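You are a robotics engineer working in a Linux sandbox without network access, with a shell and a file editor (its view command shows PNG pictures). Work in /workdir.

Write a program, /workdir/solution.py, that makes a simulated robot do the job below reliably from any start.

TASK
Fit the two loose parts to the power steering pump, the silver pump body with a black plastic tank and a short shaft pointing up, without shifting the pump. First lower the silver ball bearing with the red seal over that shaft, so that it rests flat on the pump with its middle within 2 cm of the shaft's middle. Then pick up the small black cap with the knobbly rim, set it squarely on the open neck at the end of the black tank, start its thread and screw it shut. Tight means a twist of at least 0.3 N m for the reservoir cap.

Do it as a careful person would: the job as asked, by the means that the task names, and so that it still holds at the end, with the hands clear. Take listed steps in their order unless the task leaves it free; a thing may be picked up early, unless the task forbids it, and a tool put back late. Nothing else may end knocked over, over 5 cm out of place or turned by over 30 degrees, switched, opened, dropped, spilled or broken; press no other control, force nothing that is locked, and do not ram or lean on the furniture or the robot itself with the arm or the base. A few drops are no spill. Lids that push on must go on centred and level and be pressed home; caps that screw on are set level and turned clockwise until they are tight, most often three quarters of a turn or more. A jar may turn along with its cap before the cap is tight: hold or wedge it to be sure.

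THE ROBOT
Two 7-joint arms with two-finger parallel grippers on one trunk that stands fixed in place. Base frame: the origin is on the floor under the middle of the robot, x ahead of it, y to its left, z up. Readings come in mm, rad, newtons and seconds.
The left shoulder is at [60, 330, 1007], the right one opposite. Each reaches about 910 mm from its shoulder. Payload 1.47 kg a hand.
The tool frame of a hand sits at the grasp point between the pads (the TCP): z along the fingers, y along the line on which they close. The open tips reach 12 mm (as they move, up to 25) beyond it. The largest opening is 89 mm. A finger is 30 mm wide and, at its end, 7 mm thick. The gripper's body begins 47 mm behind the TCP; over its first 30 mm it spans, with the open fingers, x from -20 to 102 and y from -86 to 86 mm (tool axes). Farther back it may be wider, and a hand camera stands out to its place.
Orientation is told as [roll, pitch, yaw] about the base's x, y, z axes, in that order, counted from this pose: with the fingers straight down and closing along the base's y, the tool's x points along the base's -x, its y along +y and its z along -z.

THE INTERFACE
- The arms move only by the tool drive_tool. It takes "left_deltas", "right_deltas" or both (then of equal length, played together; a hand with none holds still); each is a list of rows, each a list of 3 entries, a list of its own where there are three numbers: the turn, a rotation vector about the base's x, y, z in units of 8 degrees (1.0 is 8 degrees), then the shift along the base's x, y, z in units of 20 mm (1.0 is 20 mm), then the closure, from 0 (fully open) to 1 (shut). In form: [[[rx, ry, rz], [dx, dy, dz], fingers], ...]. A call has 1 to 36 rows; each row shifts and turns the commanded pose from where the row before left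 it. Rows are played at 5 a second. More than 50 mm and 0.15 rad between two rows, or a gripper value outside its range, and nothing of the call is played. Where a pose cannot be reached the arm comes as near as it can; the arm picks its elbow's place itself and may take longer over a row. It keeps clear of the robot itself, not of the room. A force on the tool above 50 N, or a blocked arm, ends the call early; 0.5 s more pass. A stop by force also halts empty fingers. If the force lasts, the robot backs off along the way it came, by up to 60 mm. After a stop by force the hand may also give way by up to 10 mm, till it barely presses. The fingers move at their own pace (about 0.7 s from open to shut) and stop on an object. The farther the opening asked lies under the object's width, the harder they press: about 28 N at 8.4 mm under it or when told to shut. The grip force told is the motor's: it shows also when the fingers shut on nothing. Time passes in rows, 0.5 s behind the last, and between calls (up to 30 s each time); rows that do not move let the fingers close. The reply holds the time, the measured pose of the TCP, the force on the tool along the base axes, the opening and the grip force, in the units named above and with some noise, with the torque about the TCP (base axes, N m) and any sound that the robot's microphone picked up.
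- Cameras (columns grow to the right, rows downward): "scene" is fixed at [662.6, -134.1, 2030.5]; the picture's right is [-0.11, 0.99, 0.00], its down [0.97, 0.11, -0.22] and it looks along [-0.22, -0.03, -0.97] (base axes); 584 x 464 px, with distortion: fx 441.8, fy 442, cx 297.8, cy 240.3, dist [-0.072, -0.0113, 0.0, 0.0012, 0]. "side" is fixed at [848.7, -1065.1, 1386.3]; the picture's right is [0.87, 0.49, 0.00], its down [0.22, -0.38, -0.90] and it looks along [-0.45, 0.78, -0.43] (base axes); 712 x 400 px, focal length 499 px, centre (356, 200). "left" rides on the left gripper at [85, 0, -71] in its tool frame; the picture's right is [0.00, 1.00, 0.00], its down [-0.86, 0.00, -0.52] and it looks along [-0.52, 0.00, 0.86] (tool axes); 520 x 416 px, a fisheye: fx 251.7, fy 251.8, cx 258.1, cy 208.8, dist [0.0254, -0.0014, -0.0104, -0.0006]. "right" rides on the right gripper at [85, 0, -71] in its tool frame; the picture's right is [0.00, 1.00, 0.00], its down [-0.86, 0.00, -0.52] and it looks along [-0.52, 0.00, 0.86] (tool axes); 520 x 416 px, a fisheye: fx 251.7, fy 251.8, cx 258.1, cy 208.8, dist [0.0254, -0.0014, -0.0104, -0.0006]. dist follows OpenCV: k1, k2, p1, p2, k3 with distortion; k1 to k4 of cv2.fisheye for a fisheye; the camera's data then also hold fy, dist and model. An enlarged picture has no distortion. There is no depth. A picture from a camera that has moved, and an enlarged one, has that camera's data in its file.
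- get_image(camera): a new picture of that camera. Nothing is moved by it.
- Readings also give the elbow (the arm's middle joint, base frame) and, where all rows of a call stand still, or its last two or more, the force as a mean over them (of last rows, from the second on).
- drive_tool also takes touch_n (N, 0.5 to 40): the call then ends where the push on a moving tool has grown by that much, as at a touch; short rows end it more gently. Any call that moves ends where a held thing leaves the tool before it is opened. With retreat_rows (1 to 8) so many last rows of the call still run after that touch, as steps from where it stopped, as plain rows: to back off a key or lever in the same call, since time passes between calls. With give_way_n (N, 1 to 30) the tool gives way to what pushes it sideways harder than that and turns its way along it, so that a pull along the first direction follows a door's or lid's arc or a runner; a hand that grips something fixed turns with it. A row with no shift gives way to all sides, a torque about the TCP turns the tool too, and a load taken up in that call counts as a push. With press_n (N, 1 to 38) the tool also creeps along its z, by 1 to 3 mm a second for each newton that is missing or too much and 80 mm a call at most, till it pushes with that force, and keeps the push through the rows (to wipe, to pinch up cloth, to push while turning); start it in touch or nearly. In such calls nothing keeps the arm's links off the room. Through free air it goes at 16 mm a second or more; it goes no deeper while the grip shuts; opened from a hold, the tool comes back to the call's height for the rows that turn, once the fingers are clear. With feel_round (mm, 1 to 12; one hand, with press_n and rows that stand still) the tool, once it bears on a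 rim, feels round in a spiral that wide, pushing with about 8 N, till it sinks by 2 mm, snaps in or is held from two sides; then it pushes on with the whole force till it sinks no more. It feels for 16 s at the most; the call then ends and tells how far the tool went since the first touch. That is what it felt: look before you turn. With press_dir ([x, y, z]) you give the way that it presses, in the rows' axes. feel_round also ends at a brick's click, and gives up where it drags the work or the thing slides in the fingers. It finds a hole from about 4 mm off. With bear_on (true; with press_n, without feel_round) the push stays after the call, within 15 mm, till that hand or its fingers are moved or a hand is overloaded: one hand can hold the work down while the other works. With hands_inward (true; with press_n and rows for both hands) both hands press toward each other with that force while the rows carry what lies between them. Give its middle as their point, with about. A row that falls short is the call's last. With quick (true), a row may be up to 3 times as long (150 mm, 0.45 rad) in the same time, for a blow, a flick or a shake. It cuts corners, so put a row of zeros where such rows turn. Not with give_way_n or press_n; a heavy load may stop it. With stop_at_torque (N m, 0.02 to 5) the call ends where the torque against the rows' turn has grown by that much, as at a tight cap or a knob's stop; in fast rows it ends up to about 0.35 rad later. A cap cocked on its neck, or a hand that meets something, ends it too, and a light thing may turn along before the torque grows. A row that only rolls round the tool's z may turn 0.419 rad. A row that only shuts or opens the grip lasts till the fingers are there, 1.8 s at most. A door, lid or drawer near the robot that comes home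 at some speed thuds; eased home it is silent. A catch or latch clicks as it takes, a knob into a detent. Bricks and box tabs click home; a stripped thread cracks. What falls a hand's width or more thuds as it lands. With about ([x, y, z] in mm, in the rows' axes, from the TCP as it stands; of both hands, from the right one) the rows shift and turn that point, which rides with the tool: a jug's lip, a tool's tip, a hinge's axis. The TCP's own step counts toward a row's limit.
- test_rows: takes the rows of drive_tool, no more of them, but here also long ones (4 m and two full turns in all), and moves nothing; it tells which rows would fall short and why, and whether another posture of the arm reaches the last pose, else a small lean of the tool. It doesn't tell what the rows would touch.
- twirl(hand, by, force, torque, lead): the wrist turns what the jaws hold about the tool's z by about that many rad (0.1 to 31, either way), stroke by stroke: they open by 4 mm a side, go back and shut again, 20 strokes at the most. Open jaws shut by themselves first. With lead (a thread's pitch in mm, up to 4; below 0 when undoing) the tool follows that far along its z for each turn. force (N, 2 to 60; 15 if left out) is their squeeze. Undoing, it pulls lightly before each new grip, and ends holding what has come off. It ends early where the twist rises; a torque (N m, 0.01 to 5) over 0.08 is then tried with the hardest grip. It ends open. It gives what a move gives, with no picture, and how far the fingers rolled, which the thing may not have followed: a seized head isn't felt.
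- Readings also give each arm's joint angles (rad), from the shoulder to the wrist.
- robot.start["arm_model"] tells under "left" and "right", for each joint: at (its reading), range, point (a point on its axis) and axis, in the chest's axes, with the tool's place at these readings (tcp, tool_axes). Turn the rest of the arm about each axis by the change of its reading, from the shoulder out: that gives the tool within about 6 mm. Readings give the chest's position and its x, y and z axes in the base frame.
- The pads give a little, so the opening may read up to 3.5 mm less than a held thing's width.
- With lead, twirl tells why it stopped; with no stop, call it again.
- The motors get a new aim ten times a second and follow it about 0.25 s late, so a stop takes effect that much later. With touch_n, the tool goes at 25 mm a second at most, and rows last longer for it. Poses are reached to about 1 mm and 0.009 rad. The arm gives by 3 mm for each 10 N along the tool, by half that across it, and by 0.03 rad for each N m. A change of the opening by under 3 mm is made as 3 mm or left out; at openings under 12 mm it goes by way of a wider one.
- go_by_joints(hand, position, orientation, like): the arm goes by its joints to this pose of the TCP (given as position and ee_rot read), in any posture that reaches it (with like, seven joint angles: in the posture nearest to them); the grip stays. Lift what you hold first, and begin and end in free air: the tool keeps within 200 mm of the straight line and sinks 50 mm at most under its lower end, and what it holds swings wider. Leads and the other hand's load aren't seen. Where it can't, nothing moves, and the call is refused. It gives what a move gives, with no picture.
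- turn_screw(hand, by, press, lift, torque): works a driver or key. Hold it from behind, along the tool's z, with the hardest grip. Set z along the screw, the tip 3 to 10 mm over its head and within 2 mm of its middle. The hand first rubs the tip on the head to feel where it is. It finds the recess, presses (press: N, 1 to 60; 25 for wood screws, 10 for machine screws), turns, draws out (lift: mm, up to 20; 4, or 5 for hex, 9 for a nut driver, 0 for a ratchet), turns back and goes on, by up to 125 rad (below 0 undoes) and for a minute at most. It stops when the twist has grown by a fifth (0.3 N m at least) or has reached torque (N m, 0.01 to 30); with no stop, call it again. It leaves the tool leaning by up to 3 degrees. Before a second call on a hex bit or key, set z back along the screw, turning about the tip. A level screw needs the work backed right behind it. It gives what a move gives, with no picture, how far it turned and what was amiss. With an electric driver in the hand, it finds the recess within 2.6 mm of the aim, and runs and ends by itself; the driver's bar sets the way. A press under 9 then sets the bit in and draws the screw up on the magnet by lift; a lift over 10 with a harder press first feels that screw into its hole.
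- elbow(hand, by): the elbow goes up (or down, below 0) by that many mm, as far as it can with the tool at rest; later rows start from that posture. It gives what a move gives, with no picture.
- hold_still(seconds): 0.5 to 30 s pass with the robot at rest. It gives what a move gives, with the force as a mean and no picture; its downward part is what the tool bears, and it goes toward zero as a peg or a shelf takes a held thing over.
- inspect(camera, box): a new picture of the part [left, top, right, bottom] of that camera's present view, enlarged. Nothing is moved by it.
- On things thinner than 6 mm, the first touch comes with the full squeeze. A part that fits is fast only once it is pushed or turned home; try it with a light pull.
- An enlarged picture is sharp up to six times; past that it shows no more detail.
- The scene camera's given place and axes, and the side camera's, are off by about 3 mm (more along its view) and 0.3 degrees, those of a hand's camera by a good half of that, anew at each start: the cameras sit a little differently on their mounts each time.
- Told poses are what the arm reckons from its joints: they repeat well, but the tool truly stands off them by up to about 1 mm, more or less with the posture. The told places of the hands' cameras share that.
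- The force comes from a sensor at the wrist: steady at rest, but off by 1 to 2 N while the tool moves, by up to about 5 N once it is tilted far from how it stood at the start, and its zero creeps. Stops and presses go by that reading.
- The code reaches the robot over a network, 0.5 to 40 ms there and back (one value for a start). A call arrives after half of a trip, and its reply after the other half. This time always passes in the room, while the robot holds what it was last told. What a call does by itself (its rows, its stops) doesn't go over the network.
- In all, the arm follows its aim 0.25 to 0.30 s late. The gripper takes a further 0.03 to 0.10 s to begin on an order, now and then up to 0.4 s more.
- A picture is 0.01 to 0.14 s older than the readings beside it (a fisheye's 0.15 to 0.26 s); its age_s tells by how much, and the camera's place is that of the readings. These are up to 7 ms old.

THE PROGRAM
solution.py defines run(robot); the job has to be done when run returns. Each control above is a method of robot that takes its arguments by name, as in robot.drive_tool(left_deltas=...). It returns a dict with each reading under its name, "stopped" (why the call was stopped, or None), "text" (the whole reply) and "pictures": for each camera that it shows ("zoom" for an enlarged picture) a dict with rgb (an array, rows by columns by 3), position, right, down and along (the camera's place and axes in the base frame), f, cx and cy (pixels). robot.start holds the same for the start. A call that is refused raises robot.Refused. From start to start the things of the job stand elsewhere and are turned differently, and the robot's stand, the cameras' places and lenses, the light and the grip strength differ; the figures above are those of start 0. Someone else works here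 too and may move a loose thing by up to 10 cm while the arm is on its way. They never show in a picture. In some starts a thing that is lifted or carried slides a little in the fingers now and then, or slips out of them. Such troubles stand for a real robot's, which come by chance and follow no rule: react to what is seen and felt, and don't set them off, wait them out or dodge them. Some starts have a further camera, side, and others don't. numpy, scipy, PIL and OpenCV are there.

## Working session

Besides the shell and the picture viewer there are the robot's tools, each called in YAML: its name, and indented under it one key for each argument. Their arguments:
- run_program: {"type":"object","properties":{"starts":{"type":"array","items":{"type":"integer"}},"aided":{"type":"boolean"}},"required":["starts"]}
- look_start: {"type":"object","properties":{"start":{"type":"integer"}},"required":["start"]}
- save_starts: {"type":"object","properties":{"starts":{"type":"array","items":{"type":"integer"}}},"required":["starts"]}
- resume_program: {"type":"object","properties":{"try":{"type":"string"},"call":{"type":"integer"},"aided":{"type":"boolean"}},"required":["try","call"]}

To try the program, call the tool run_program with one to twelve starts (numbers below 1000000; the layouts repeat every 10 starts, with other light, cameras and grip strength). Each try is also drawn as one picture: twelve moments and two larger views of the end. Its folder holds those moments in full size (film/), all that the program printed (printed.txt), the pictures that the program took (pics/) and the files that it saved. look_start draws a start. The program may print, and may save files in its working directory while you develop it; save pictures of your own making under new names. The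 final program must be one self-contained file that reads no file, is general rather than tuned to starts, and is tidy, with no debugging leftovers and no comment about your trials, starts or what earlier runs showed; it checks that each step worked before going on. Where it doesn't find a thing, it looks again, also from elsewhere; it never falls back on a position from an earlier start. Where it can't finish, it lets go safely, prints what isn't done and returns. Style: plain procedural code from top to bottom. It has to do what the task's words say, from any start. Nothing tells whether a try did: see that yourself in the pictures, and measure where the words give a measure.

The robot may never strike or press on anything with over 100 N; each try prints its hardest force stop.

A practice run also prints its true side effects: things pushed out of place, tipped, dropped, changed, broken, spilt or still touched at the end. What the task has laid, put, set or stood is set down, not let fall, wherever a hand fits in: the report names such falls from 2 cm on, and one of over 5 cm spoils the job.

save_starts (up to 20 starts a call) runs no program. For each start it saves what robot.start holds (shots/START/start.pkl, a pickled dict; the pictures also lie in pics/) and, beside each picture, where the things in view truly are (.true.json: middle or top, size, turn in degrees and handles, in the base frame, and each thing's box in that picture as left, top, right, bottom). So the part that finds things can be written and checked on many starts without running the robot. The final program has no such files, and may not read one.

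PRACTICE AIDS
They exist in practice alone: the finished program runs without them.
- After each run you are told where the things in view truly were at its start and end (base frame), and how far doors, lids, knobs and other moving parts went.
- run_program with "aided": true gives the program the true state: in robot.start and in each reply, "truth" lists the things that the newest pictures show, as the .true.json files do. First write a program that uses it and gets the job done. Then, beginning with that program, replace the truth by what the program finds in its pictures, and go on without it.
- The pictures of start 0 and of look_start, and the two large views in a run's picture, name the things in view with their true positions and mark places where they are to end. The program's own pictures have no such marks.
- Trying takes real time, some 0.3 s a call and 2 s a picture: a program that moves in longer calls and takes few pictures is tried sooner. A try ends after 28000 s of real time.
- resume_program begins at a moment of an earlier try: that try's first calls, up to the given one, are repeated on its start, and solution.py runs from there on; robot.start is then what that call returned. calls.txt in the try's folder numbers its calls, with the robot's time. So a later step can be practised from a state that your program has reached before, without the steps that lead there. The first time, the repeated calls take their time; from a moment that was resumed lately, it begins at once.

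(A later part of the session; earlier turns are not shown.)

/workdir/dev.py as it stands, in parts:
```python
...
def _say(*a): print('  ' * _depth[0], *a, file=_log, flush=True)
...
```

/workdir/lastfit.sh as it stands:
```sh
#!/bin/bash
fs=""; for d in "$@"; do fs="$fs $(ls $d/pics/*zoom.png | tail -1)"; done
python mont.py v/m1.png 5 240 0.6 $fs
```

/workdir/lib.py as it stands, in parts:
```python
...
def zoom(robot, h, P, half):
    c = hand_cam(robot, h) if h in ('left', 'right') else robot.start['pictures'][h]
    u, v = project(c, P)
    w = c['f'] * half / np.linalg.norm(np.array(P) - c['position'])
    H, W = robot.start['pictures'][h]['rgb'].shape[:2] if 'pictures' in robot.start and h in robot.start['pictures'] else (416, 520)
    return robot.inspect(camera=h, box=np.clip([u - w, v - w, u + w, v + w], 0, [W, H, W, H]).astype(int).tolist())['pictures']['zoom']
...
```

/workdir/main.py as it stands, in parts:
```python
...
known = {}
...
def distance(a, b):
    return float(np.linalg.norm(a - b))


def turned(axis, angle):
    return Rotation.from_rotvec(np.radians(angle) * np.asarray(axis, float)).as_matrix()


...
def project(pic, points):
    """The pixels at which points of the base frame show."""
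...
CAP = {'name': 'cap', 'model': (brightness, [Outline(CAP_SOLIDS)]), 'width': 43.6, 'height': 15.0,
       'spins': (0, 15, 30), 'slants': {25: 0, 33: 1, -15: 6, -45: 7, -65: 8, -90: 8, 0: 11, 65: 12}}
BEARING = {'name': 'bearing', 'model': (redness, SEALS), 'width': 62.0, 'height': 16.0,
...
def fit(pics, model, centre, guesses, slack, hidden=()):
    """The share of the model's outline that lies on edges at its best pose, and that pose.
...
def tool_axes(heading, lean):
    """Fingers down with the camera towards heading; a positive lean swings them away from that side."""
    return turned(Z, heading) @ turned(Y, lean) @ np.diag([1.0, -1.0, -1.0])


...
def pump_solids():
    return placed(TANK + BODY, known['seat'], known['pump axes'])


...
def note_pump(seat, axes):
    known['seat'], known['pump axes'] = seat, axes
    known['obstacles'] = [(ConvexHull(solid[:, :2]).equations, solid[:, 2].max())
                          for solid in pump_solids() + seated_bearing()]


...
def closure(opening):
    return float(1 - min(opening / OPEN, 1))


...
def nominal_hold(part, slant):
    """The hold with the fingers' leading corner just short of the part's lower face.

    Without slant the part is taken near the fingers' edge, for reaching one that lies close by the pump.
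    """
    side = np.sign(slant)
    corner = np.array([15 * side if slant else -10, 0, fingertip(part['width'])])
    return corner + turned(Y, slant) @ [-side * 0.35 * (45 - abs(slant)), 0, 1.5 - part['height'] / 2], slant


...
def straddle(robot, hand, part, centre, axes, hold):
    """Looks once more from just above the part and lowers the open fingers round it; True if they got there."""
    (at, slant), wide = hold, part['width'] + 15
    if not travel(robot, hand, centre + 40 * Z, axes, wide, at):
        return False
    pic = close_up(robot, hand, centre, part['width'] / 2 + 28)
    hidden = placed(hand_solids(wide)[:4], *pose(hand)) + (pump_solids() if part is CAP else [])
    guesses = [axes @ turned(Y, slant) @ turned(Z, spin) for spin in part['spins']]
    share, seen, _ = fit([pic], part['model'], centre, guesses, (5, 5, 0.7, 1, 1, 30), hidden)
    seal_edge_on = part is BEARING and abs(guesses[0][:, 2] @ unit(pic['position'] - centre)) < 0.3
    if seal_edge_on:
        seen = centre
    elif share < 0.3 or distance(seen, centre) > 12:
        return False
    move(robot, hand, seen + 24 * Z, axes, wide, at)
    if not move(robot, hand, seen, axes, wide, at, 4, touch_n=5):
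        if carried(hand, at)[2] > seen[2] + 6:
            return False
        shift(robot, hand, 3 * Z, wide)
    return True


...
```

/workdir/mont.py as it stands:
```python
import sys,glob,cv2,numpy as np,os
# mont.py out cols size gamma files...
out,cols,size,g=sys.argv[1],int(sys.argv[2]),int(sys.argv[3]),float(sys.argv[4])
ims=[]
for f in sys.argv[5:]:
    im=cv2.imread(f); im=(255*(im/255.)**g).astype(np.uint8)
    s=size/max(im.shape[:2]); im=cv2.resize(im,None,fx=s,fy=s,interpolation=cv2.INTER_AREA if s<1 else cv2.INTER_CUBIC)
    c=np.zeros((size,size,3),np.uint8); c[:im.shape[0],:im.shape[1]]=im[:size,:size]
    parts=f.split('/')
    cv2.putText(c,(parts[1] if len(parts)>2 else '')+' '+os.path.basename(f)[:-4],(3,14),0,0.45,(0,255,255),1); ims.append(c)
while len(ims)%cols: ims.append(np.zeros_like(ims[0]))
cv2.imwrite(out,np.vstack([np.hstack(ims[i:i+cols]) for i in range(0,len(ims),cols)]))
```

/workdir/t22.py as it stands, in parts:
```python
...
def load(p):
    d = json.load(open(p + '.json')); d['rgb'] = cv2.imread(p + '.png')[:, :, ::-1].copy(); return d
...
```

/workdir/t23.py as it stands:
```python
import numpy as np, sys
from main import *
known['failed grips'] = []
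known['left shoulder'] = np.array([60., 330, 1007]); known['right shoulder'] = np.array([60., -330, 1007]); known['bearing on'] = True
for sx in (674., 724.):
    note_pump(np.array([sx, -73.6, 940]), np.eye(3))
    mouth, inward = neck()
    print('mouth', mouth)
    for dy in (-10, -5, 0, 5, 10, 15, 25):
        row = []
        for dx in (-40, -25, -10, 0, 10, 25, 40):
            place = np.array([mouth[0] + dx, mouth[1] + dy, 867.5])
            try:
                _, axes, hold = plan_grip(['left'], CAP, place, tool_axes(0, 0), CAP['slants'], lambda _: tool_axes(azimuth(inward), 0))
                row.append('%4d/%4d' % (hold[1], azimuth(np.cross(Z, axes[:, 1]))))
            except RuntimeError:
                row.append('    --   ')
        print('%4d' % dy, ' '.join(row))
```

View /workdir/v/m1.png

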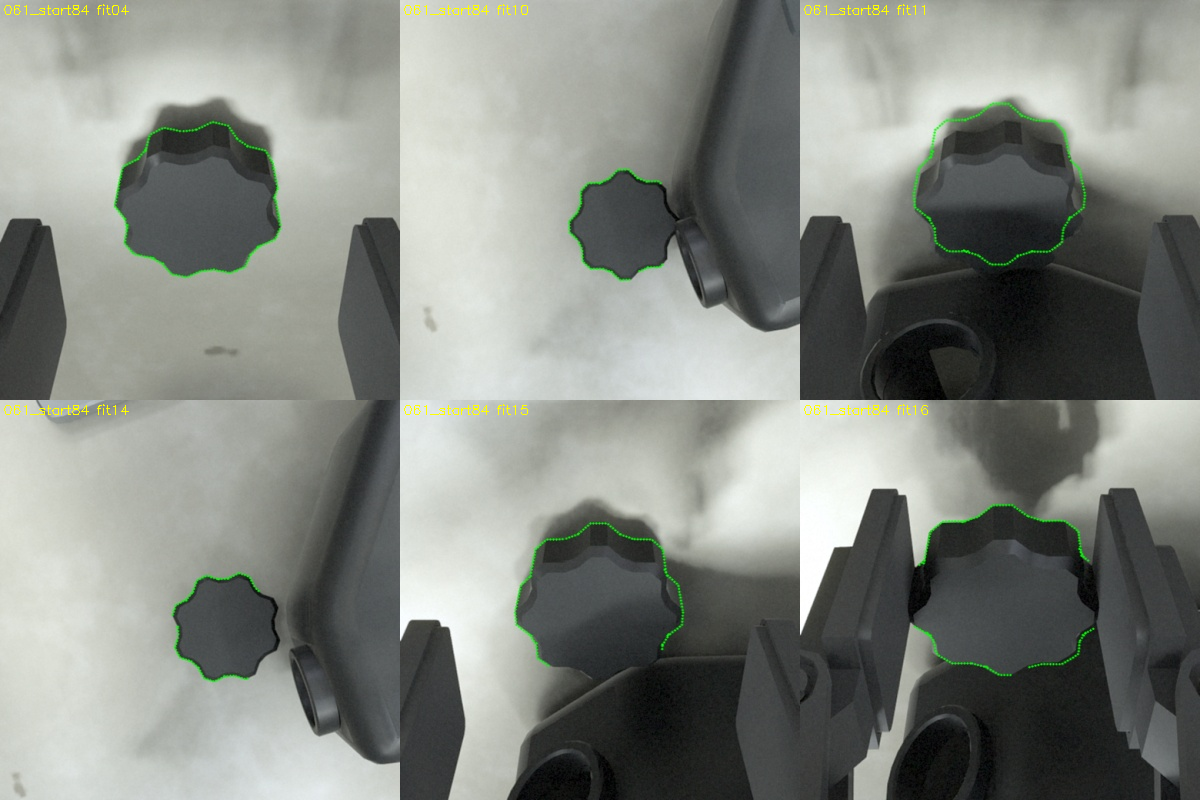

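```bash
cd /workdir; python - <<'E'
import json, glob, numpy as np, cv2
from main import *
np.set_printoptions(suppress=True, precision=1)
known['bearing on'] = True
note_pump(np.array((673.8, -73.6, 937.9)), np.eye(3))
for p in sorted(glob.glob('runs/061_start84/pics/*zoom.json')):
    d = json.load(open(p)); d['rgb'] = cv2.imread(p[:-4] + 'png')[:, :, ::-1].copy()
    c = np.array([669.9, 110.5, 866.6])
    if distance(np.array(d['position']), c) > 175 or distance(project(d, c), np.array(d['rgb'].shape[1::-1]) / 2) > 30: continue
    print(p, d['position'])
    ax = np.linalg.solve(np.eye(3), tool_axes(80, 0))
    d['position'] = np.array(d['position']) + ax @ [1.8, -.1, 1.1]
    for s in (5, 2, 1, 0.5):
        r = fit([d], CAP['model'], c, [ax @ turned(Z, k) for k in CAP['spins']], (s, s, .7, 1, 1, 30), pump_solids())
        print('  ', s, round(r[0], 2), r[1] - c)
E
```

```text
runs/061_start84/pics/198_zoom.json [683.2, 203.9, 995.2]
   5 0.13 [ 0.   6.1 -0.3]
   2 0.33 [-0.5  0.5 -0.2]
   1 0.33 [-0.5  0.5 -0.1]
   0.5 0.33 [-0.5  0.4 -0.2]
runs/061_start84/pics/208_zoom.json [670.2, 205.3, 994.8]
   5 0.14 [-0.3  6.7 -0.3]
   2 0.18 [-0.8  1.9 -0.3]
   1 0.37 [-0.4  0.4 -0.7]
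   0.5 0.38 [-0.4  0.4 -0.8]
```

```bash
cd /workdir; python - <<'E'
s = open('main.py').read()
old = "    share, seen, _ = fit([pic], part['model'], centre, guesses, (5, 5, 0.7, 1, 1, 30), hidden)\n"
new = """    fits = [fit([pic], part['model'], centre, guesses, (slack, slack, 0.7, 1, 1, 30), hidden) for slack in (5, 1)]
    share, seen, _ = max(fits, key=lambda found: found[0])
"""
assert old in s; s = s.replace(old, new)
assert s.count("0: 11, 65: 12}") == 2
s = s.replace("0: 11, 65: 12}", "65: 12, 0: 16}")
s = s.replace("15 * side if slant else -10", "15 * side if slant else -8")
open('main.py', 'w').write(s)
E
awk 'length>120' main.py; sed -i 's/for dy in (-10, -5, 0, 5, 10, 15, 25)/for dy in (5, 10, 15, 20)/' t23.py; python t23.py
cat > drops3.py <<'E'

_st = {'left': 2}
def BEFORE(robot, name, k):
    # lets the cap fall during the last steps towards the neck
    if name != 'drive_tool' or k.get('touch_n') != 6 or not _st['left']: return
    if _sys._getframe(4).f_code.co_name != 'start_thread': return
    h = 'left' if 'left_deltas' in k else 'right'
    _st['left'] -= 1
    k[h + '_deltas'] = k[h + '_deltas'][:1] + [[[0, 0, 0], [0, 0, 0], closure(58)]] * 4 + [[[0, 0, 0], [0, 0, 0], 1.0]] * 5
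    del k['touch_n']
    _say('DROP before neck')
E
cat main.py dev.py drops3.py > solution.py
```

```text
mouth [649.8  99.  904. ]
   5  -15/ -45  -15/ -45   25/ 105     --       0/  90     --       0/  59
  10  -45/ -45  -15/ -59   25/ 105    0/  90   25/  90    0/  59   25/  59
  15  -15/ -45  -15/ -59   25/ 105   25/  90   25/  90   25/  75   25/  59
  20   25/ 105   25/ 105   25/ 105   25/  90   25/  75   25/  75   25/  75
mouth [699.8  99.  904. ]
   5  -15/ -45  -15/ -45   25/ 105     --       0/  90     --        --   
  10  -45/ -45  -15/ -59   25/ 105    0/  90   25/  90    0/  59     --   
  15  -15/ -45  -15/ -59   25/ 105   25/  90   25/  90   25/  75     --   
  20   25/ 105   25/ 105   25/ 105   25/  90   25/  90   25/  75  -15/ -89
```

run_program:
  starts: [2,5,9]
  aided: true

```text
start 2: the program ran to its end; ended at 550 s after 319 calls; force stops 0; side effects: none; picture: runs/062_start2/film.png
truly, at the start (base frame, mm): sealed ball bearing middle [565.0, -406.0, 868.0], turned -110.0 degrees; power steering pump middle [646.0, -6.0, 900.0], turned 0.0 degrees; pump shaft middle [624.0, -73.0, 953.0], turned to 0.0 degrees (shut 0.0, open 360.0); reservoir cap middle [570.0, 270.0, 867.0], turned -90.0 degrees
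truly, at the end (base frame, mm): sealed ball bearing middle [624.0, -71.0, 948.0], turned -108.0 degrees; power steering pump middle [646.0, -6.0, 900.0], turned 0.0 degrees; reservoir cap middle [601.0, 108.0, 904.0], turned 0.0 degrees; pump shaft middle [624.0, -72.0, 953.0], turned to -0.0 degrees (shut 0.0, open 360.0)
truly, parts that move: pump shaft turns from 0 (shut) to 360 (open) degrees: 0 at the start, 0 to 0 on the way, -0 at the end
Done: the bearing rests on the pump round the shaft, and the cap is tight.

start 5: the program ran to its end; ended at 399 s after 241 calls; force stops 0; side effects: none; picture: runs/062_start5/film.png
truly, at the start (base frame, mm): sealed ball bearing middle [568.0, -381.0, 868.0], turned 77.0 degrees; power steering pump middle [646.0, -56.0, 900.0], turned 0.0 degrees; pump shaft middle [624.0, -122.0, 953.0], turned to 0.0 degrees (shut 0.0, open 360.0)
truly, at the end (base frame, mm): sealed ball bearing middle [625.0, -122.0, 948.0], turned 72.0 degrees; power steering pump middle [646.0, -56.0, 900.0], turned 0.0 degrees; pump shaft middle [624.0, -122.0, 953.0], turned to -0.0 degrees (shut 0.0, open 360.0)
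truly, parts that move: pump shaft turns from 0 (shut) to 360 (open) degrees: 0 at the start, 0 to 0 on the way, -0 at the end
Done: the bearing rests on the pump round the shaft, and the cap is tight.

start 9: the program ran to its end; ended at 434 s after 256 calls; force stops 0; side effects: none; picture: runs/062_start9/film.png
truly, at the start (base frame, mm): sealed ball bearing middle [713.0, -416.0, 868.0], turned -170.0 degrees; power steering pump middle [746.0, -6.0, 900.0], turned 0.0 degrees
truly, at the end (base frame, mm): sealed ball bearing middle [724.0, -73.0, 948.0], turned -177.0 degrees; power steering pump middle [746.0, -6.0, 900.0], turned 0.0 degrees
truly, parts that move: pump shaft turns from 0 (shut) to 360 (open) degrees: 0 at the start, 0 to 0 on the way, -0 at the end
Done: the bearing rests on the pump round the shaft, and the cap is tight.
```

```bash
cd /workdir; python summ.py 062 | cut -c1-260; grep -h "DROP\|TRUE.*44.0\|plan_grip\|pick_up ->" runs/062_*/log.txt | cut -c1-150
```

```text
062_start2 FP#0 Pb-15#23 SLIP !bearing_is_on FP#36 Pb-15#49 Pc25#85 DROP slipped Pc33#118 SD#125 Pc25#147 DROP slipped Pc33#234 SD#242 Pc25#265 started tw27:0.90 | low [0.04, 0.08, 0.09] Done
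062_start5 FP#0 Pb-15#23 Pc25#59 DROP slipped Pc33#92 SD#99 Pc25#122 DROP slipped Pc33#155 SD#163 Pc25#185 started tw29:0.63 | low [0.14, 0.21, 0.3] Done
062_start9 FP#0 Pb-15#23 !pick_up Pb-15#32 Pc25#68 DROP SLIP slipped Pc33#101 SD#109 Pc25#132 DROP SLIP slipped Pc33#168 SD#176 Pc25#199 started tw30:0.67 | low [0.0, 0.01, 0.18] Done
  plan_grip -> (right, [0.25, 0.06, -0.97], ([-3.2  0.  16.8], -15))
  pick_up -> True
  plan_grip -> (right, [0.23, 0.11, -0.97], ([-3.2  0.  16.8], -15))
  pick_up -> True
 TRUE {'centre': [570.0, 270.0, 867.0], 'size': [44.0, 44.0, 15.0], 'yaw': -90.0, 'tilt': 0, 'foot_top_z': [860.0, 875.0]}
  plan_grip -> (left, [-0.04, 0.42, -0.91], ([ 6.1  0.  21. ], 25))
  pick_up -> True
   DROP before neck
 TRUE {'centre': [569.0, 114.0, 882.0], 'size': [44.0, 44.0, 15.0], 'yaw': -176.0, 'tilt': 90, 'foot_top_z': [856.0, 907.0]}
  plan_grip -> (left, [0.06, -0.85, -0.52], ([ 8.2  0.  20.7], 33))
  pick_up -> True
 TRUE {'centre': [600.0, 271.0, 867.0], 'size': [44.0, 44.0, 15.0], 'yaw': -169.0, 'tilt': 0, 'foot_top_z': [860.0, 875.0]}
  plan_grip -> (left, [-0.09, 0.41, -0.91], ([ 6.1  0.  21. ], 25))
  pick_up -> True
   DROP before neck
 TRUE {'centre': [571.0, 113.0, 882.0], 'size': [44.0, 44.0, 15.0], 'yaw': 170.0, 'tilt': 90, 'foot_top_z': [856.0, 907.0]}
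  plan_grip -> (left, [-0.16, -0.83, -0.53], ([ 8.2  0.  20.7], 33))
  pick_up -> True
 TRUE {'centre': [601.0, 268.0, 867.0], 'size': [44.0, 44.0, 15.0], 'yaw': 101.0, 'tilt': 0, 'foot_top_z': [860.0, 875.0]}
  plan_grip -> (left, [-0.1, 0.41, -0.91], ([ 6.1  0.  21. ], 25))
  pick_up -> True
  plan_grip -> (right, [0.24, 0.09, -0.97], ([-3.2  0.  16.8], -15))
  pick_up -> True
 TRUE {'centre': [570.0, 220.0, 867.0], 'size': [44.0, 44.0, 15.0], 'yaw': -90.0, 'tilt': 0, 'foot_top_z': [860.0, 875.0]}
  plan_grip -> (left, [-0.06, 0.42, -0.91], ([ 6.1  0.  21. ], 25))
  pick_up -> True
   DROP before neck
 TRUE {'centre': [586.0, 67.0, 882.0], 'size': [44.0, 44.0, 15.0], 'yaw': 172.0, 'tilt': 90, 'foot_top_z': [852.0, 913.0]}
  plan_grip -> (left, [-0.12, -0.83, -0.54], ([ 8.2  0.  20.7], 33))
  pick_up -> True
 TRUE {'centre': [599.0, 219.0, 867.0], 'size': [44.0, 44.0, 15.0], 'yaw': -124.0, 'tilt': 0, 'foot_top_z': [860.0, 875.0]}
  plan_grip -> (left, [-0.03, 0.42, -0.91], ([ 6.1  0.  21. ], 25))
  pick_up -> True
   DROP before neck
 TRUE {'centre': [568.0, 63.0, 882.0], 'size': [44.0, 44.0, 15.0], 'yaw': 179.0, 'tilt': 90, 'foot_top_z': [856.0, 907.0]}
  plan_grip -> (left, [-0.01, -0.84, -0.55], ([ 8.2  0.  20.7], 33))
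  pick_up -> True
 TRUE {'centre': [599.0, 220.0, 867.0], 'size': [44.0, 44.0, 15.0], 'yaw': 169.0, 'tilt': 0, 'foot_top_z': [860.0, 875.0]}
  plan_grip -> (left, [-0.01, 0.42, -0.91], ([ 6.1  0.  21. ], 25))
  pick_up -> True
  plan_grip -> (right, [0.25, 0.07, -0.97], ([-3.2  0.  16.8], -15))
  pick_up -> False
  plan_grip -> (right, [0.25, 0.07, -0.97], ([-3.2  0.  16.8], -15))
  pick_up -> True
 TRUE {'centre': [670.0, 270.0, 867.0], 'size': [44.0, 44.0, 15.0], 'yaw': -90.0, 'tilt': 0, 'foot_top_z': [860.0, 875.0]}
  plan_grip -> (left, [-0.12, 0.41, -0.91], ([ 6.1  0.  21. ], 25))
  pick_up -> True
   DROP before neck
 TRUE {'centre': [692.0, 116.0, 882.0], 'size': [44.0, 44.0, 15.0], 'yaw': -161.0, 'tilt': 62, 'foot_top_z': [851.0, 913.0]}
  plan_grip -> (left, [-0.1, -0.48, -0.87], ([ 8.2  0.  20.7], 33))
  pick_up -> True
 TRUE {'centre': [698.0, 269.0, 867.0], 'size': [44.0, 44.0, 15.0], 'yaw': -129.0, 'tilt': 0, 'foot_top_z': [860.0, 875.0]}
  plan_grip -> (left, [0.02, 0.42, -0.91], ([ 6.1  0.  21. ], 25))
  pick_up -> True
   DROP before neck
 TRUE {'centre': [678.0, 111.0, 882.0], 'size': [44.0, 44.0, 15.0], 'yaw': 178.0, 'tilt': 90, 'foot_top_z': [852.0, 913.0]}
  plan_grip -> (left, [-0.03, -0.84, -0.55], ([ 8.2  0.  20.7], 33))
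  pick_up -> True
 TRUE {'centre': [699.0, 269.0, 867.0], 'size': [44.0, 44.0, 15.0], 'yaw': -145.0, 'tilt': 0, 'foot_top_z': [860.0, 875.0]}
  plan_grip -> (left, [-0.02, 0.42, -0.91], ([ 6.1  0.  21. ], 25))
  pick_up -> True
```

```bash
cd /workdir; awk '/DROP before/{n++} n==2' runs/062_start2/log.txt | grep -v parked | head -60 | cut -c1-200
```

```text
   DROP before neck
   . 161 left {'stop_at_torque': 0.3} [597.1, 134.2, 907.8] F [-0.7, -0.2, 1.3] T [0.17, -0.01, 0.08] op 0.0 []
  start_thread -> (slipped, ([ 4.4  0.  20.9], 25.74))
 278s #164 cap_on_neck left [598.7  99.8 903.1] [-0. -1. -0.]
   fit36 0.13 cap_on_neckC [595.2 111.  903.1] moved [-3.5  3.7 -0. ] [-0.07, -1.0, 0.03] 0.4s
 281s #167 find_part cap [595.5 135.5 911.1] left
    spot_cap -> ([ 441.5 -163.1  867.5], [444.5  46.6 867.5])
   291s #171 examine left cap [444.5  46.6 867.5]
     fit37 0.13 examineC [451.6 -29.6 862.8] moved [  7.2 -76.2  -4.7] [-0.0, -0.0, -1.0] 0.2s
     fit38 0.28 examineC [459.6  36.5 843.3] moved [ 15.2 -10.1 -40.2] [-0.98, 0.0, 0.17] 9.4s
   301s #180 examine left cap [ 441.5 -163.1  867.5]
     fit39 0.11 examineC [ 450.9 -191.2  867.9] moved [  9.3 -28.2   0.4] [-0.0, 0.0, -1.0] 0.2s
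     fit40 0.21 examineC [ 465.2 -171.   869. ] moved [ 23.6  -7.9 -14.5] [-0.97, -0.0, 0.24] 9.7s
    spot_cap -> ([249.6 -54.8 867.5], [422.7  21.1 867.5], [414.4  90.  867.5], [446.3 100.  867.5], [764.5 224.3 867.5])
   335s #192 examine left cap [446.3 100.  867.5]
     fit41 0.11 examineC [490.6 120.1 854.6] moved [ 44.3  20.  -12.9] [0.0, -0.0, -1.0] 0.2s
     fit42 0.28 examineC [460.7  90.6 843.8] moved [ 14.4  -9.4 -39.7] [-0.99, 0.0, 0.14] 10.7s
   344s #201 examine left cap [414.4  90.  867.5]
     fit43 0.08 examineC [447.   56.6 867.8] moved [ 32.6 -33.4   0.3] [0.0, -0.0, -1.0] 0.2s
     fit44 0.27 examineC [454.1  91.2 869.5] moved [ 39.7   1.2 -14.1] [-0.84, -0.0, -0.55] 9.0s
   362s #210 examine left cap [764.5 224.3 867.5]
     fit45 0.09 examineC [754.3 219.  863. ] moved [-10.2  -5.3  -4.5] [0.0, -0.0, -1.0] 0.3s
     fit46 0.23 examineC [773.1 219.8 876.2] moved [ 8.6 -4.5 -7.3] [-0.86, 0.0, -0.52] 10.2s
    spot_cap -> ([425.8 -86.1 867.5], [437.9  -9.6 867.5], [464.  -93.1 867.5], [557.4 126.6 867.5])
   405s #225 examine left cap [557.4 126.6 867.5]
     fit47 0.19 examineC [579.6  99.5 841.8] moved [ 22.2 -27.2 -25.7] [0.0, -0.0, -1.0] 0.2s
     fit48 0.58 examineC [569.8 113.1 881.8] moved [ 12.4 -13.6  -1.8] [-0.18, -0.98, 0.01] 10.0s
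    examine -> ([569.8 113.1 881.8], [-0.18, -0.98, 0.01])
  find_part -> ([569.8 113.1 881.8], [-0.18, -0.98, 0.01])
 TRUE {'centre': [571.0, 113.0, 882.0], 'size': [44.0, 44.0, 15.0], 'yaw': 170.0, 'tilt': 90, 'foot_top_z': [856.0, 907.0]}
  plan_grip -> (left, [-0.16, -0.83, -0.53], ([ 8.2  0.  20.7], 33))
 415s #234 pick_up left cap [569.8 113.1 881.8] [-0.16, -0.83, -0.53] ([ 8.2  0.  20.7], 33)
   fit49 0.58 straddleC [569.5 113.4 881.8] moved [-0.2  0.3  0.1] [-0.18, -0.98, 0.02] 0.2s
   fit50 0.58 straddleC [569.5 113.4 881.8] moved [-0.2  0.3  0. ] [-0.18, -0.98, 0.02] 0.2s
   . 239 left {'touch_n': 5} [574.2, 135.1, 886.7] F [-0.4, -0.6, 0.9] T [0.16, -0.06, 0.01] op 58.8 []
   434s #240 draw_out left cap ([ 8.2  0.  20.7], 33)
     . 241 left {'touch_n': 6} [579.1, 141.1, 888.9] F [-0.5, -0.6, 0.7] T [0.14, -0.07, 0.02] op 43.2 []
  pick_up -> True
 437s #242 set_down left cap ([ 8.2  0.  20.7], 33) [599.5 270.2 903.5] (-90.01) False
     fit51 0.68 measure_holdC [574.4 118.6 903.9] moved [-0.5 -1.1 -2.6] [-0.18, -0.98, 0.0] 0.3s
    measure_hold -> ([ 6.6  0.  23.1], 32.15)
   . 246 left {'touch_n': 2.5} [600.1, 263.0, 889.2] F [0.3, -0.1, 0.9] T [-0.05, 0.06, 0.01] op 43.2 ["stopped in row 15 (left hand): the force on the tool changed by as much as was asked; the comman
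 450s #249 find_part cap [600.  266.8 916.8] left
    spot_cap -> ([ 441.5 -163.1  867.5], [443.2  47.2 867.5], [600.9 259.6 867.5])
   459s #253 examine left cap [600.9 259.6 867.5]
     fit52 0.95 examineC [600.2 267.2 865.8] moved [-0.7  7.6 -1.7] [-0.0, -0.0, -1.0] 0.2s
    examine -> ([600.2 267.2 865.8], [-0.0, -0.0, -1.0])
  find_part -> ([600.2 267.2 865.8], [-0.0, -0.0, -1.0])
 TRUE {'centre': [601.0, 268.0, 867.0], 'size': [44.0, 44.0, 15.0], 'yaw': 101.0, 'tilt': 0, 'foot_top_z': [860.0, 875.0]}
  plan_grip -> (left, [-0.1, 0.41, -0.91], ([ 6.1  0.  21. ], 25))
 463s #256 steady_pump right
   . 258 right {'touch_n': 3} [672.6, 3.9, 960.7] F [0.0, 0.2, 1.0] T [-0.05, 0.05, -0.01] op 0.0 ["stopped in row 9 (right hand): the force on the tool changed by as much as was asked; the commanded 
   . 259 right {'press_n': 20, 'press_dir': [0, 0, -1], 'bear_on': True} [672.6, 3.8, 960.7] F [-7.0, -4.1, 20.4] T [-0.25, 0.38, 0.0] op 0.0 []
  steady_pump -> True
 474s #259 measure_neck left
   fit53 0.71 measure_neck [598.9  99.8 903.3] moved [-0.5 -0.4 -0.2] [0.0, -1.0, -0.0] 0.2s
  measure_neck -> ([598.9  99.8 903.3], [ 0. -1. -0.])
 481s #265 pick_up left cap [600.2 267.2 865.8] [-0.1, 0.41, -0.91] ([ 6.1  0.  21. ], 25)
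   fit54 0.60 straddleC [599.4 268.  866.4] moved [-0.7  0.8  0.6] [-0.01, 0.01, -1.0] 0.2s
   fit55 0.60 straddleC [599.5 267.9 866.5] moved [-0.7  0.7  0.7] [-0.01, 0.0, -1.0] 0.2s
```

```bash
cd /workdir; cp main.py main_v4.py; cp main.py solution.py; python -c "import ast;ast.parse(open('solution.py').read())"; awk 'length>120' solution.py | wc -l; grep -n -i "truth\|open(\|debug\|trial\|start [0-9]\|imwrite\|print(" solution.py; python - <<'E'
import ast, re
src = open('solution.py').read(); t = ast.parse(src)
names = [n.name for n in t.body if isinstance(n, ast.FunctionDef)] + [x.id for n in t.body if isinstance(n, ast.Assign) for tg in n.targets for x in ast.walk(tg) if isinstance(x, ast.Name)]
print('unused:', [n for n in names if len(re.findall(r'\b' + n + r'\b', src)) < 2])
E
```

```text
0
1092:        print('Stopped:', trouble)
1098:        print('Not done: ' + '; '.join(left_to_do) + '.')
1100:        print('Done: the bearing rests on the pump round the shaft, and the cap is tight.')
unused: ['run']
```

run_program:
  starts: [1000,1001,1002,1003,1004,1005,1006,1007,1008,1009,1010,1011]

```text
start 1000: the program ran to its end; ended at 279 s after 187 calls; force stops 0; side effects: none; picture: runs/063_start1000/film.png
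truly, at the start (base frame, mm): sealed ball bearing middle [754.0, -443.0, 868.0], turned -167.0 degrees; power steering pump middle [696.0, -56.0, 900.0], turned 0.0 degrees; reservoir cap middle [620.0, 220.0, 867.0], turned -90.0 degrees; pump shaft middle [674.0, -123.0, 953.0], turned to 0.0 degrees (shut 0.0, open 360.0)
truly, at the end (base frame, mm): sealed ball bearing middle [674.0, -122.0, 948.0], turned -173.0 degrees; power steering pump middle [696.0, -56.0, 900.0], turned 0.0 degrees; pump shaft middle [674.0, -122.0, 953.0], turned to -0.0 degrees (shut 0.0, open 360.0)
truly, parts that move: pump shaft turns from 0 (shut) to 360 (open) degrees: 0 at the start, 0 to 0 on the way, -0 at the end
Done: the bearing rests on the pump round the shaft, and the cap is tight.

start 1001: the program ran to its end; ended at 171 s after 113 calls; force stops 0; side effects: none; picture: runs/063_start1001/film.png
truly, at the start (base frame, mm): sealed ball bearing middle [595.0, -276.0, 868.0], turned -139.0 degrees; power steering pump middle [696.0, -6.0, 900.0], turned 0.0 degrees; pump shaft middle [674.0, -73.0, 953.0], turned to 0.0 degrees (shut 0.0, open 360.0); reservoir cap middle [620.0, 270.0, 867.0], turned -90.0 degrees
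truly, at the end (base frame, mm): sealed ball bearing middle [675.0, -73.0, 948.0], turned -132.0 degrees; power steering pump middle [696.0, -6.0, 900.0], turned 0.0 degrees
truly, parts that move: pump shaft turns from 0 (shut) to 360 (open) degrees: 0 at the start, 0 to 0 on the way, -0 at the end
Done: the bearing rests on the pump round the shaft, and the cap is tight.

start 1002: the program ran to its end; ended at 166 s after 113 calls; force stops 0; side effects: none; picture: runs/063_start1002/film.png
truly, at the start (base frame, mm): sealed ball bearing middle [565.0, -406.0, 868.0], turned -110.0 degrees; power steering pump middle [646.0, -6.0, 900.0], turned 0.0 degrees; reservoir cap middle [570.0, 270.0, 867.0], turned -90.0 degrees; pump shaft middle [624.0, -73.0, 953.0], turned to 0.0 degrees (shut 0.0, open 360.0)
truly, at the end (base frame, mm): sealed ball bearing middle [625.0, -73.0, 948.0], turned -116.0 degrees; power steering pump middle [646.0, -6.0, 900.0], turned 0.0 degrees; reservoir cap middle [600.0, 108.0, 904.0], turned 180.0 degrees; pump shaft middle [624.0, -72.0, 953.0], turned to -0.0 degrees (shut 0.0, open 360.0)
truly, parts that move: pump shaft turns from 0 (shut) to 360 (open) degrees: 0 at the start, 0 to 0 on the way, -0 at the end
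Done: the bearing rests on the pump round the shaft, and the cap is tight.

start 1003: the program ran to its end; ended at 184 s after 122 calls; force stops 0; side effects: none; picture: runs/063_start1003/film.png
truly, at the start (base frame, mm): sealed ball bearing middle [586.0, -156.0, 868.0], turned -81.0 degrees; power steering pump middle [696.0, 44.0, 900.0], turned 0.0 degrees; pump shaft middle [674.0, -23.0, 953.0], turned to 0.0 degrees (shut 0.0, open 360.0); reservoir cap middle [620.0, 320.0, 867.0], turned -90.0 degrees
truly, at the end (base frame, mm): sealed ball bearing middle [675.0, -22.0, 948.0], turned -75.0 degrees; power steering pump middle [696.0, 44.0, 900.0], turned 0.0 degrees; reservoir cap middle [650.0, 158.0, 904.0], turned 180.0 degrees
truly, parts that move: pump shaft turns from 0 (shut) to 360 (open) degrees: 0 at the start, 0 to 0 on the way, -0 at the end
Done: the bearing rests on the pump round the shaft, and the cap is tight.

start 1004: the program ran to its end; ended at 199 s after 129 calls; force stops 0; side effects: none; picture: runs/063_start1004/film.png
truly, at the start (base frame, mm): sealed ball bearing middle [711.0, -177.0, 868.0], turned 26.0 degrees; power steering pump middle [696.0, -6.0, 900.0], turned 0.0 degrees; pump shaft middle [674.0, -73.0, 953.0], turned to 0.0 degrees (shut 0.0, open 360.0); reservoir cap middle [620.0, 270.0, 867.0], turned -90.0 degrees
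truly, at the end (base frame, mm): sealed ball bearing middle [674.0, -72.0, 948.0], turned 22.0 degrees; power steering pump middle [696.0, -6.0, 900.0], turned 0.0 degrees
truly, parts that move: pump shaft turns from 0 (shut) to 360 (open) degrees: 0 at the start, 0 to 0 on the way, -0 at the end
Done: the bearing rests on the pump round the shaft, and the cap is tight.

start 1005: the program ran to its end; ended at 221 s after 142 calls; force stops 0; side effects: none; picture: runs/063_start1005/film.png
truly, at the start (base frame, mm): sealed ball bearing middle [568.0, -381.0, 868.0], turned 77.0 degrees; power steering pump middle [646.0, -56.0, 900.0], turned 0.0 degrees; pump shaft middle [624.0, -123.0, 953.0], turned to 0.0 degrees (shut 0.0, open 360.0); reservoir cap middle [570.0, 220.0, 867.0], turned -90.0 degrees
truly, at the end (base frame, mm): sealed ball bearing middle [624.0, -122.0, 948.0], turned 83.0 degrees; power steering pump middle [646.0, -56.0, 900.0], turned 0.0 degrees; pump shaft middle [624.0, -122.0, 953.0], turned to -0.0 degrees (shut 0.0, open 360.0)
truly, parts that move: pump shaft turns from 0 (shut) to 360 (open) degrees: 0 at the start, 0 to 0 on the way, -0 at the end
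Done: the bearing rests on the pump round the shaft, and the cap is tight.

start 1006: the program ran to its end; ended at 166 s after 113 calls; force stops 0; side effects: none; picture: runs/063_start1006/film.png
truly, at the start (base frame, mm): sealed ball bearing middle [578.0, -420.0, 868.0], turned 93.0 degrees; power steering pump middle [646.0, -6.0, 900.0], turned 0.0 degrees; reservoir cap middle [570.0, 270.0, 867.0], turned -90.0 degrees; pump shaft middle [624.0, -73.0, 953.0], turned to 0.0 degrees (shut 0.0, open 360.0)
truly, at the end (base frame, mm): sealed ball bearing middle [625.0, -73.0, 948.0], turned 97.0 degrees; power steering pump middle [646.0, -6.0, 900.0], turned 0.0 degrees; reservoir cap middle [601.0, 108.0, 904.0], turned 180.0 degrees; pump shaft middle [624.0, -72.0, 953.0], turned to -0.0 degrees (shut 0.0, open 360.0)
truly, parts that move: pump shaft turns from 0 (shut) to 360 (open) degrees: 0 at the start, 0 to 0 on the way, -0 at the end
Done: the bearing rests on the pump round the shaft, and the cap is tight.

start 1007: the program ran to its end; ended at 213 s after 146 calls; force stops 0; side effects: none; picture: runs/063_start1007/film.png
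truly, at the start (base frame, mm): sealed ball bearing middle [676.0, -363.0, 868.0], turned 103.0 degrees; power steering pump middle [646.0, -56.0, 900.0], turned 0.0 degrees; reservoir cap middle [570.0, 220.0, 867.0], turned -90.0 degrees; pump shaft middle [624.0, -123.0, 953.0], turned to 0.0 degrees (shut 0.0, open 360.0)
truly, at the end (base frame, mm): sealed ball bearing middle [624.0, -122.0, 948.0], turned 100.0 degrees; power steering pump middle [646.0, -56.0, 900.0], turned 0.0 degrees; pump shaft middle [624.0, -122.0, 953.0], turned to -0.0 degrees (shut 0.0, open 360.0)
truly, parts that move: pump shaft turns from 0 (shut) to 360 (open) degrees: 0 at the start, 0 to 0 on the way, -0 at the end
Done: the bearing rests on the pump round the shaft, and the cap is tight.

start 1008: the program ran to its end; ended at 173 s after 114 calls; force stops 0; side effects: none; picture: runs/063_start1008/film.png
truly, at the start (base frame, mm): sealed ball bearing middle [572.0, -429.0, 868.0], turned -110.0 degrees; power steering pump middle [696.0, -6.0, 900.0], turned 0.0 degrees; pump shaft middle [674.0, -73.0, 953.0], turned to 0.0 degrees (shut 0.0, open 360.0); reservoir cap middle [620.0, 270.0, 867.0], turned -90.0 degrees
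truly, at the end (base frame, mm): sealed ball bearing middle [674.0, -73.0, 948.0], turned -103.0 degrees; power steering pump middle [696.0, -6.0, 900.0], turned 0.0 degrees
truly, parts that move: pump shaft turns from 0 (shut) to 360 (open) degrees: 0 at the start, 0 to 0 on the way, -0 at the end
Done: the bearing rests on the pump round the shaft, and the cap is tight.

start 1009: the program ran to its end; ended at 190 s after 123 calls; force stops 0; side effects: none; picture: runs/063_start1009/film.png
truly, at the start (base frame, mm): sealed ball bearing middle [713.0, -416.0, 868.0], turned -170.0 degrees; power steering pump middle [746.0, -6.0, 900.0], turned 0.0 degrees; pump shaft middle [724.0, -73.0, 953.0], turned to 0.0 degrees (shut 0.0, open 360.0); reservoir cap middle [670.0, 270.0, 867.0], turned -90.0 degrees
truly, at the end (base frame, mm): sealed ball bearing middle [724.0, -72.0, 948.0], turned -172.0 degrees; power steering pump middle [746.0, -6.0, 900.0], turned 0.0 degrees
truly, parts that move: pump shaft turns from 0 (shut) to 360 (open) degrees: 0 at the start, 0 to 0 on the way, -0 at the end
Done: the bearing rests on the pump round the shaft, and the cap is tight.

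start 1010: the program ran to its end; ended at 197 s after 124 calls; force stops 0; side effects: none; picture: runs/063_start1010/film.png
truly, at the start (base frame, mm): sealed ball bearing middle [754.0, -443.0, 868.0], turned -167.0 degrees; power steering pump middle [696.0, -56.0, 900.0], turned 0.0 degrees; reservoir cap middle [620.0, 220.0, 867.0], turned -90.0 degrees
truly, at the end (base frame, mm): sealed ball bearing middle [675.0, -122.0, 948.0], turned -173.0 degrees; power steering pump middle [696.0, -56.0, 900.0], turned 0.0 degrees; pump shaft middle [674.0, -122.0, 953.0], turned to -0.0 degrees (shut 0.0, open 360.0)
truly, parts that move: pump shaft turns from 0 (shut) to 360 (open) degrees: 0 at the start, 0 to 0 on the way, -0 at the end
Done: the bearing rests on the pump round the shaft, and the cap is tight.

start 1011: the program ran to its end; ended at 170 s after 113 calls; force stops 0; side effects: none; picture: runs/063_start1011/film.png
truly, at the start (base frame, mm): sealed ball bearing middle [595.0, -276.0, 868.0], turned -139.0 degrees; power steering pump middle [696.0, -6.0, 900.0], turned 0.0 degrees; reservoir cap middle [620.0, 270.0, 867.0], turned -90.0 degrees; pump shaft middle [674.0, -73.0, 953.0], turned to 0.0 degrees (shut 0.0, open 360.0)
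truly, at the end (base frame, mm): sealed ball bearing middle [675.0, -73.0, 948.0], turned -138.0 degrees; power steering pump middle [696.0, -6.0, 900.0], turned 0.0 degrees
truly, parts that move: pump shaft turns from 0 (shut) to 360 (open) degrees: 0 at the start, 0 to 0 on the way, -0 at the end
Done: the bearing rests on the pump round the shaft, and the cap is tight.
```

```bash
cd /workdir; ./lastfit.sh runs/063_*; for s in 1000 1004 1005 1007; do ls runs/063_start$s/pics/*zoom.png | wc -l; done; python mont.py v/m2.png 9 150 0.7 $(ls runs/063_start1000/pics/*zoom.png | tail -n +5) $(ls runs/063_start1004/pics/*zoom.png | tail -n +5) $(ls runs/063_start1005/pics/*zoom.png | tail -n +5) $(ls runs/063_start1007/pics/*zoom.png | tail -n +5); cat runs/063_start1000/printed.txt; head -3 runs/063_start1000/calls.txt; for d in runs/063_*; do echo $d $(ls $d/pics/*scene.png | wc -l) $(ls $d/pics/*zoom.png | wc -l); done
```

```text
31
18
21
22
Done: the bearing rests on the pump round the shaft, and the cap is tight.
1 5.9 s drive_tool
2 11.6 s drive_tool
3 11.6 s get_image
runs/063_start1000 9 31
runs/063_start1001 4 16
runs/063_start1002 4 16
runs/063_start1003 5 18
runs/063_start1004 5 18
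runs/063_start1005 5 21
runs/063_start1006 4 16
runs/063_start1007 6 22
runs/063_start1008 4 16
runs/063_start1009 5 18
runs/063_start1010 5 18
runs/063_start1011 4 16
```

View /workdir/v/m1.png

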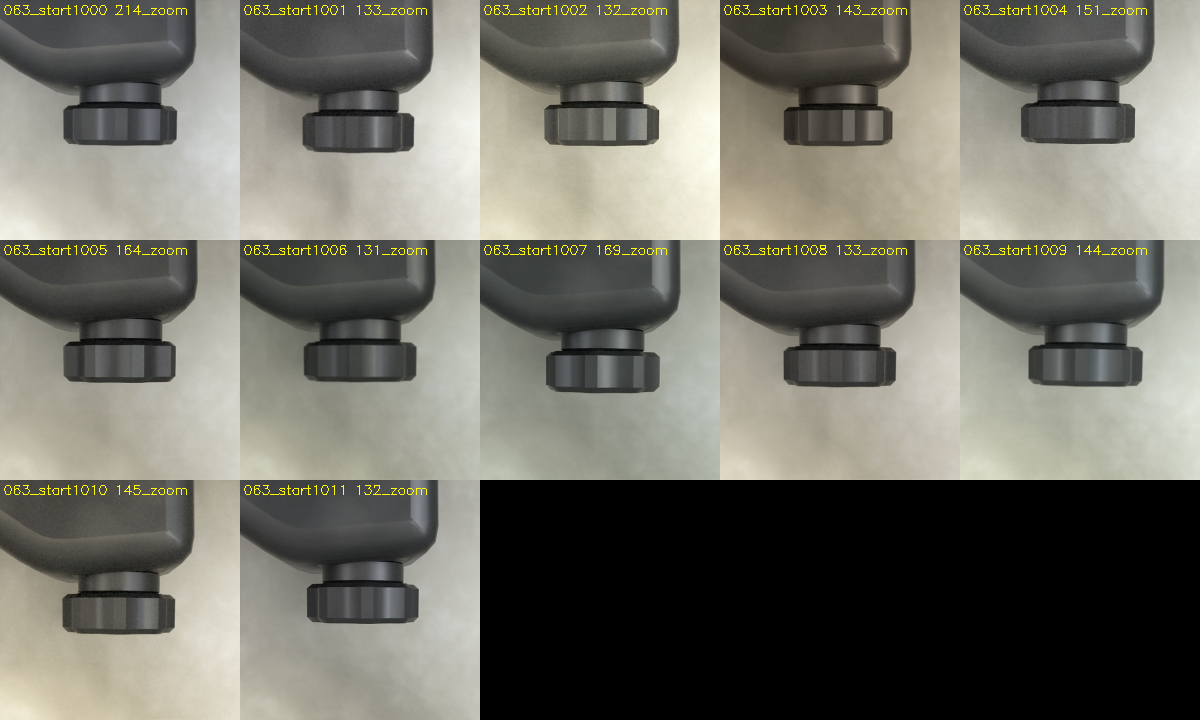

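View /workdir/v/m2.png

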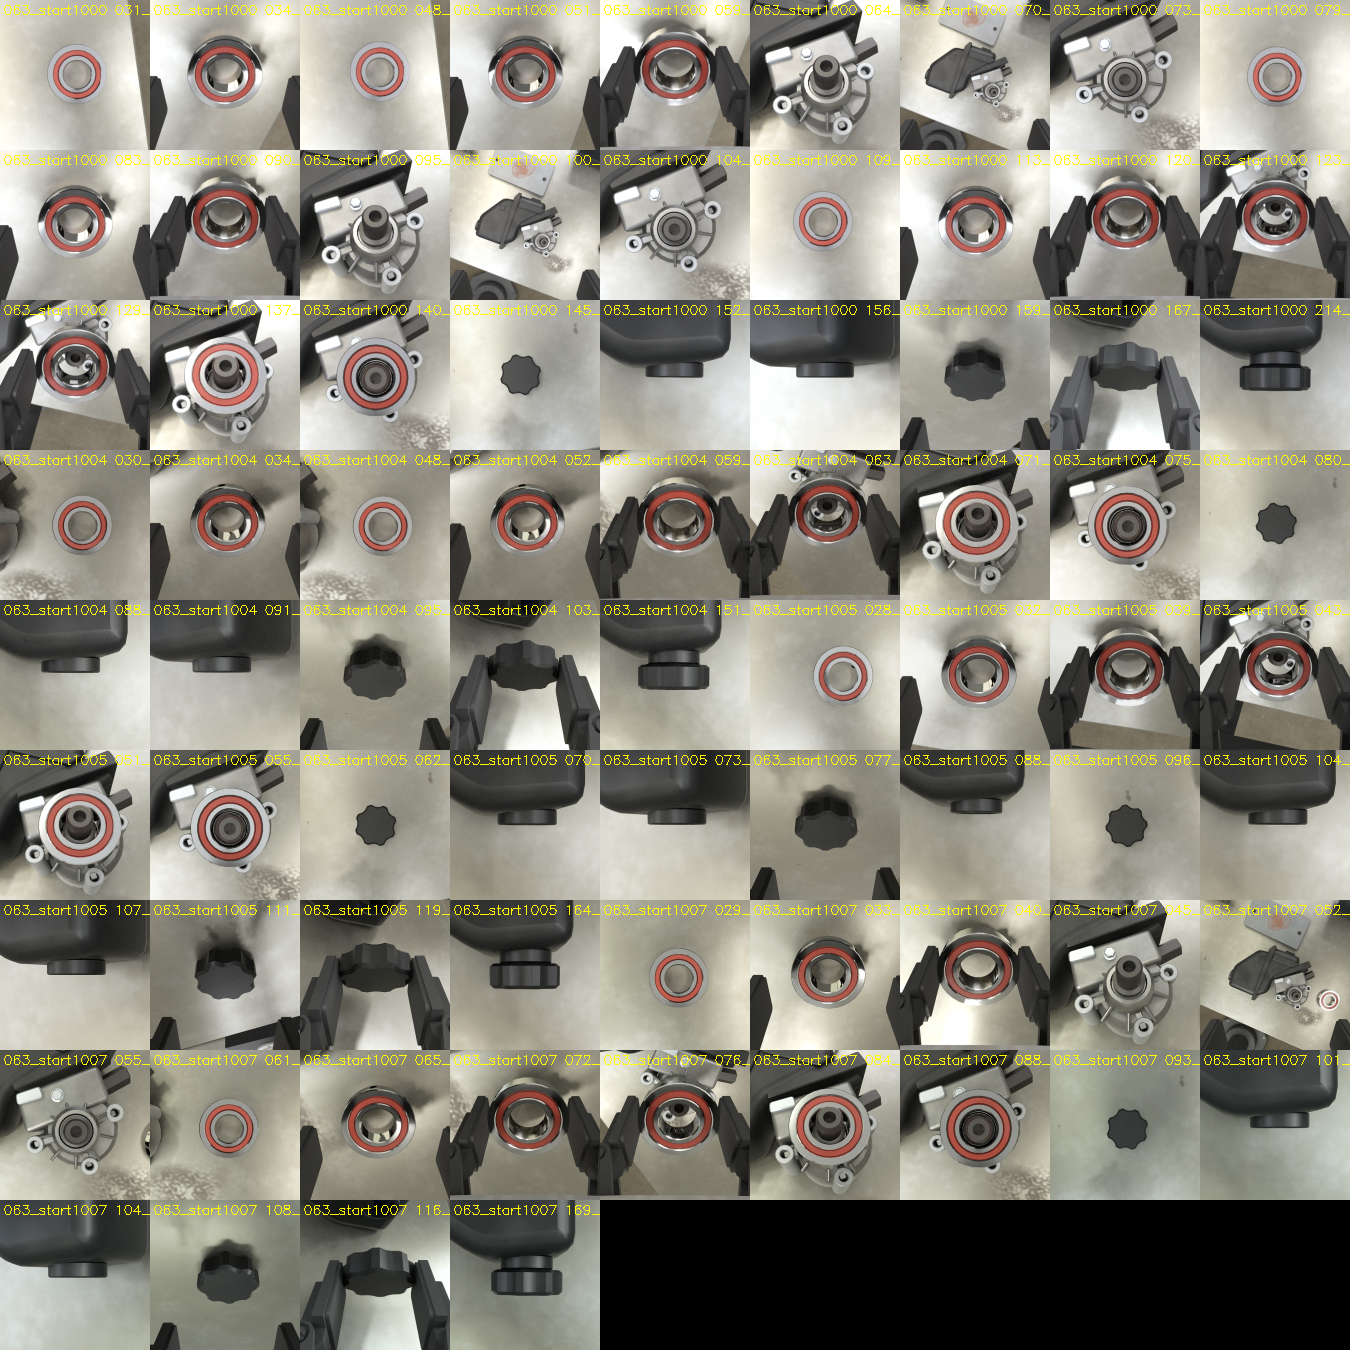

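```bash
cd /workdir; python mont.py v/m2.png 4 220 0.7 $(for s in 1003 1009 1010; do ls runs/063_start$s/pics/*zoom.png | sed -n 5,8p; done); for s in 1000 1004 1003; do echo $s; sed -n 24,38p runs/063_start$s/calls.txt | tr '\n' ';'; echo; done; cmp solution.py main.py && cmp solution.py runs/063_start1011/solution.py && echo identical
```

```text
1000
24 50.6 s drive_tool;25 51.6 s hold_still;26 51.6 s inspect;27 52.7 s drive_tool;28 54.5 s drive_tool;29 55.9 s drive_tool;30 57.2 s drive_tool;31 58.7 s drive_tool;32 60.3 s drive_tool;33 65.2 s drive_tool;34 65.2 s get_image;35 69.5 s drive_tool;36 70.5 s hold_still;37 70.5 s inspect;38 73.0 s drive_tool;
1004
24 53.5 s drive_tool;25 54.5 s hold_still;26 54.5 s inspect;27 56.2 s drive_tool;28 58.0 s drive_tool;29 59.7 s drive_tool;30 61.0 s drive_tool;31 62.6 s drive_tool;32 64.3 s drive_tool;33 67.9 s drive_tool;34 68.0 s get_image;35 72.2 s drive_tool;36 73.3 s hold_still;37 73.3 s inspect;38 77.7 s drive_tool;
1003
24 52.8 s drive_tool;25 53.8 s hold_still;26 53.8 s inspect;27 55.3 s drive_tool;28 58.3 s drive_tool;29 58.3 s get_image;30 61.7 s drive_tool;31 62.7 s hold_still;32 62.7 s inspect;33 65.4 s drive_tool;34 66.4 s hold_still;35 66.4 s inspect;36 67.3 s drive_tool;37 69.3 s drive_tool;38 70.8 s drive_tool;
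identical
```

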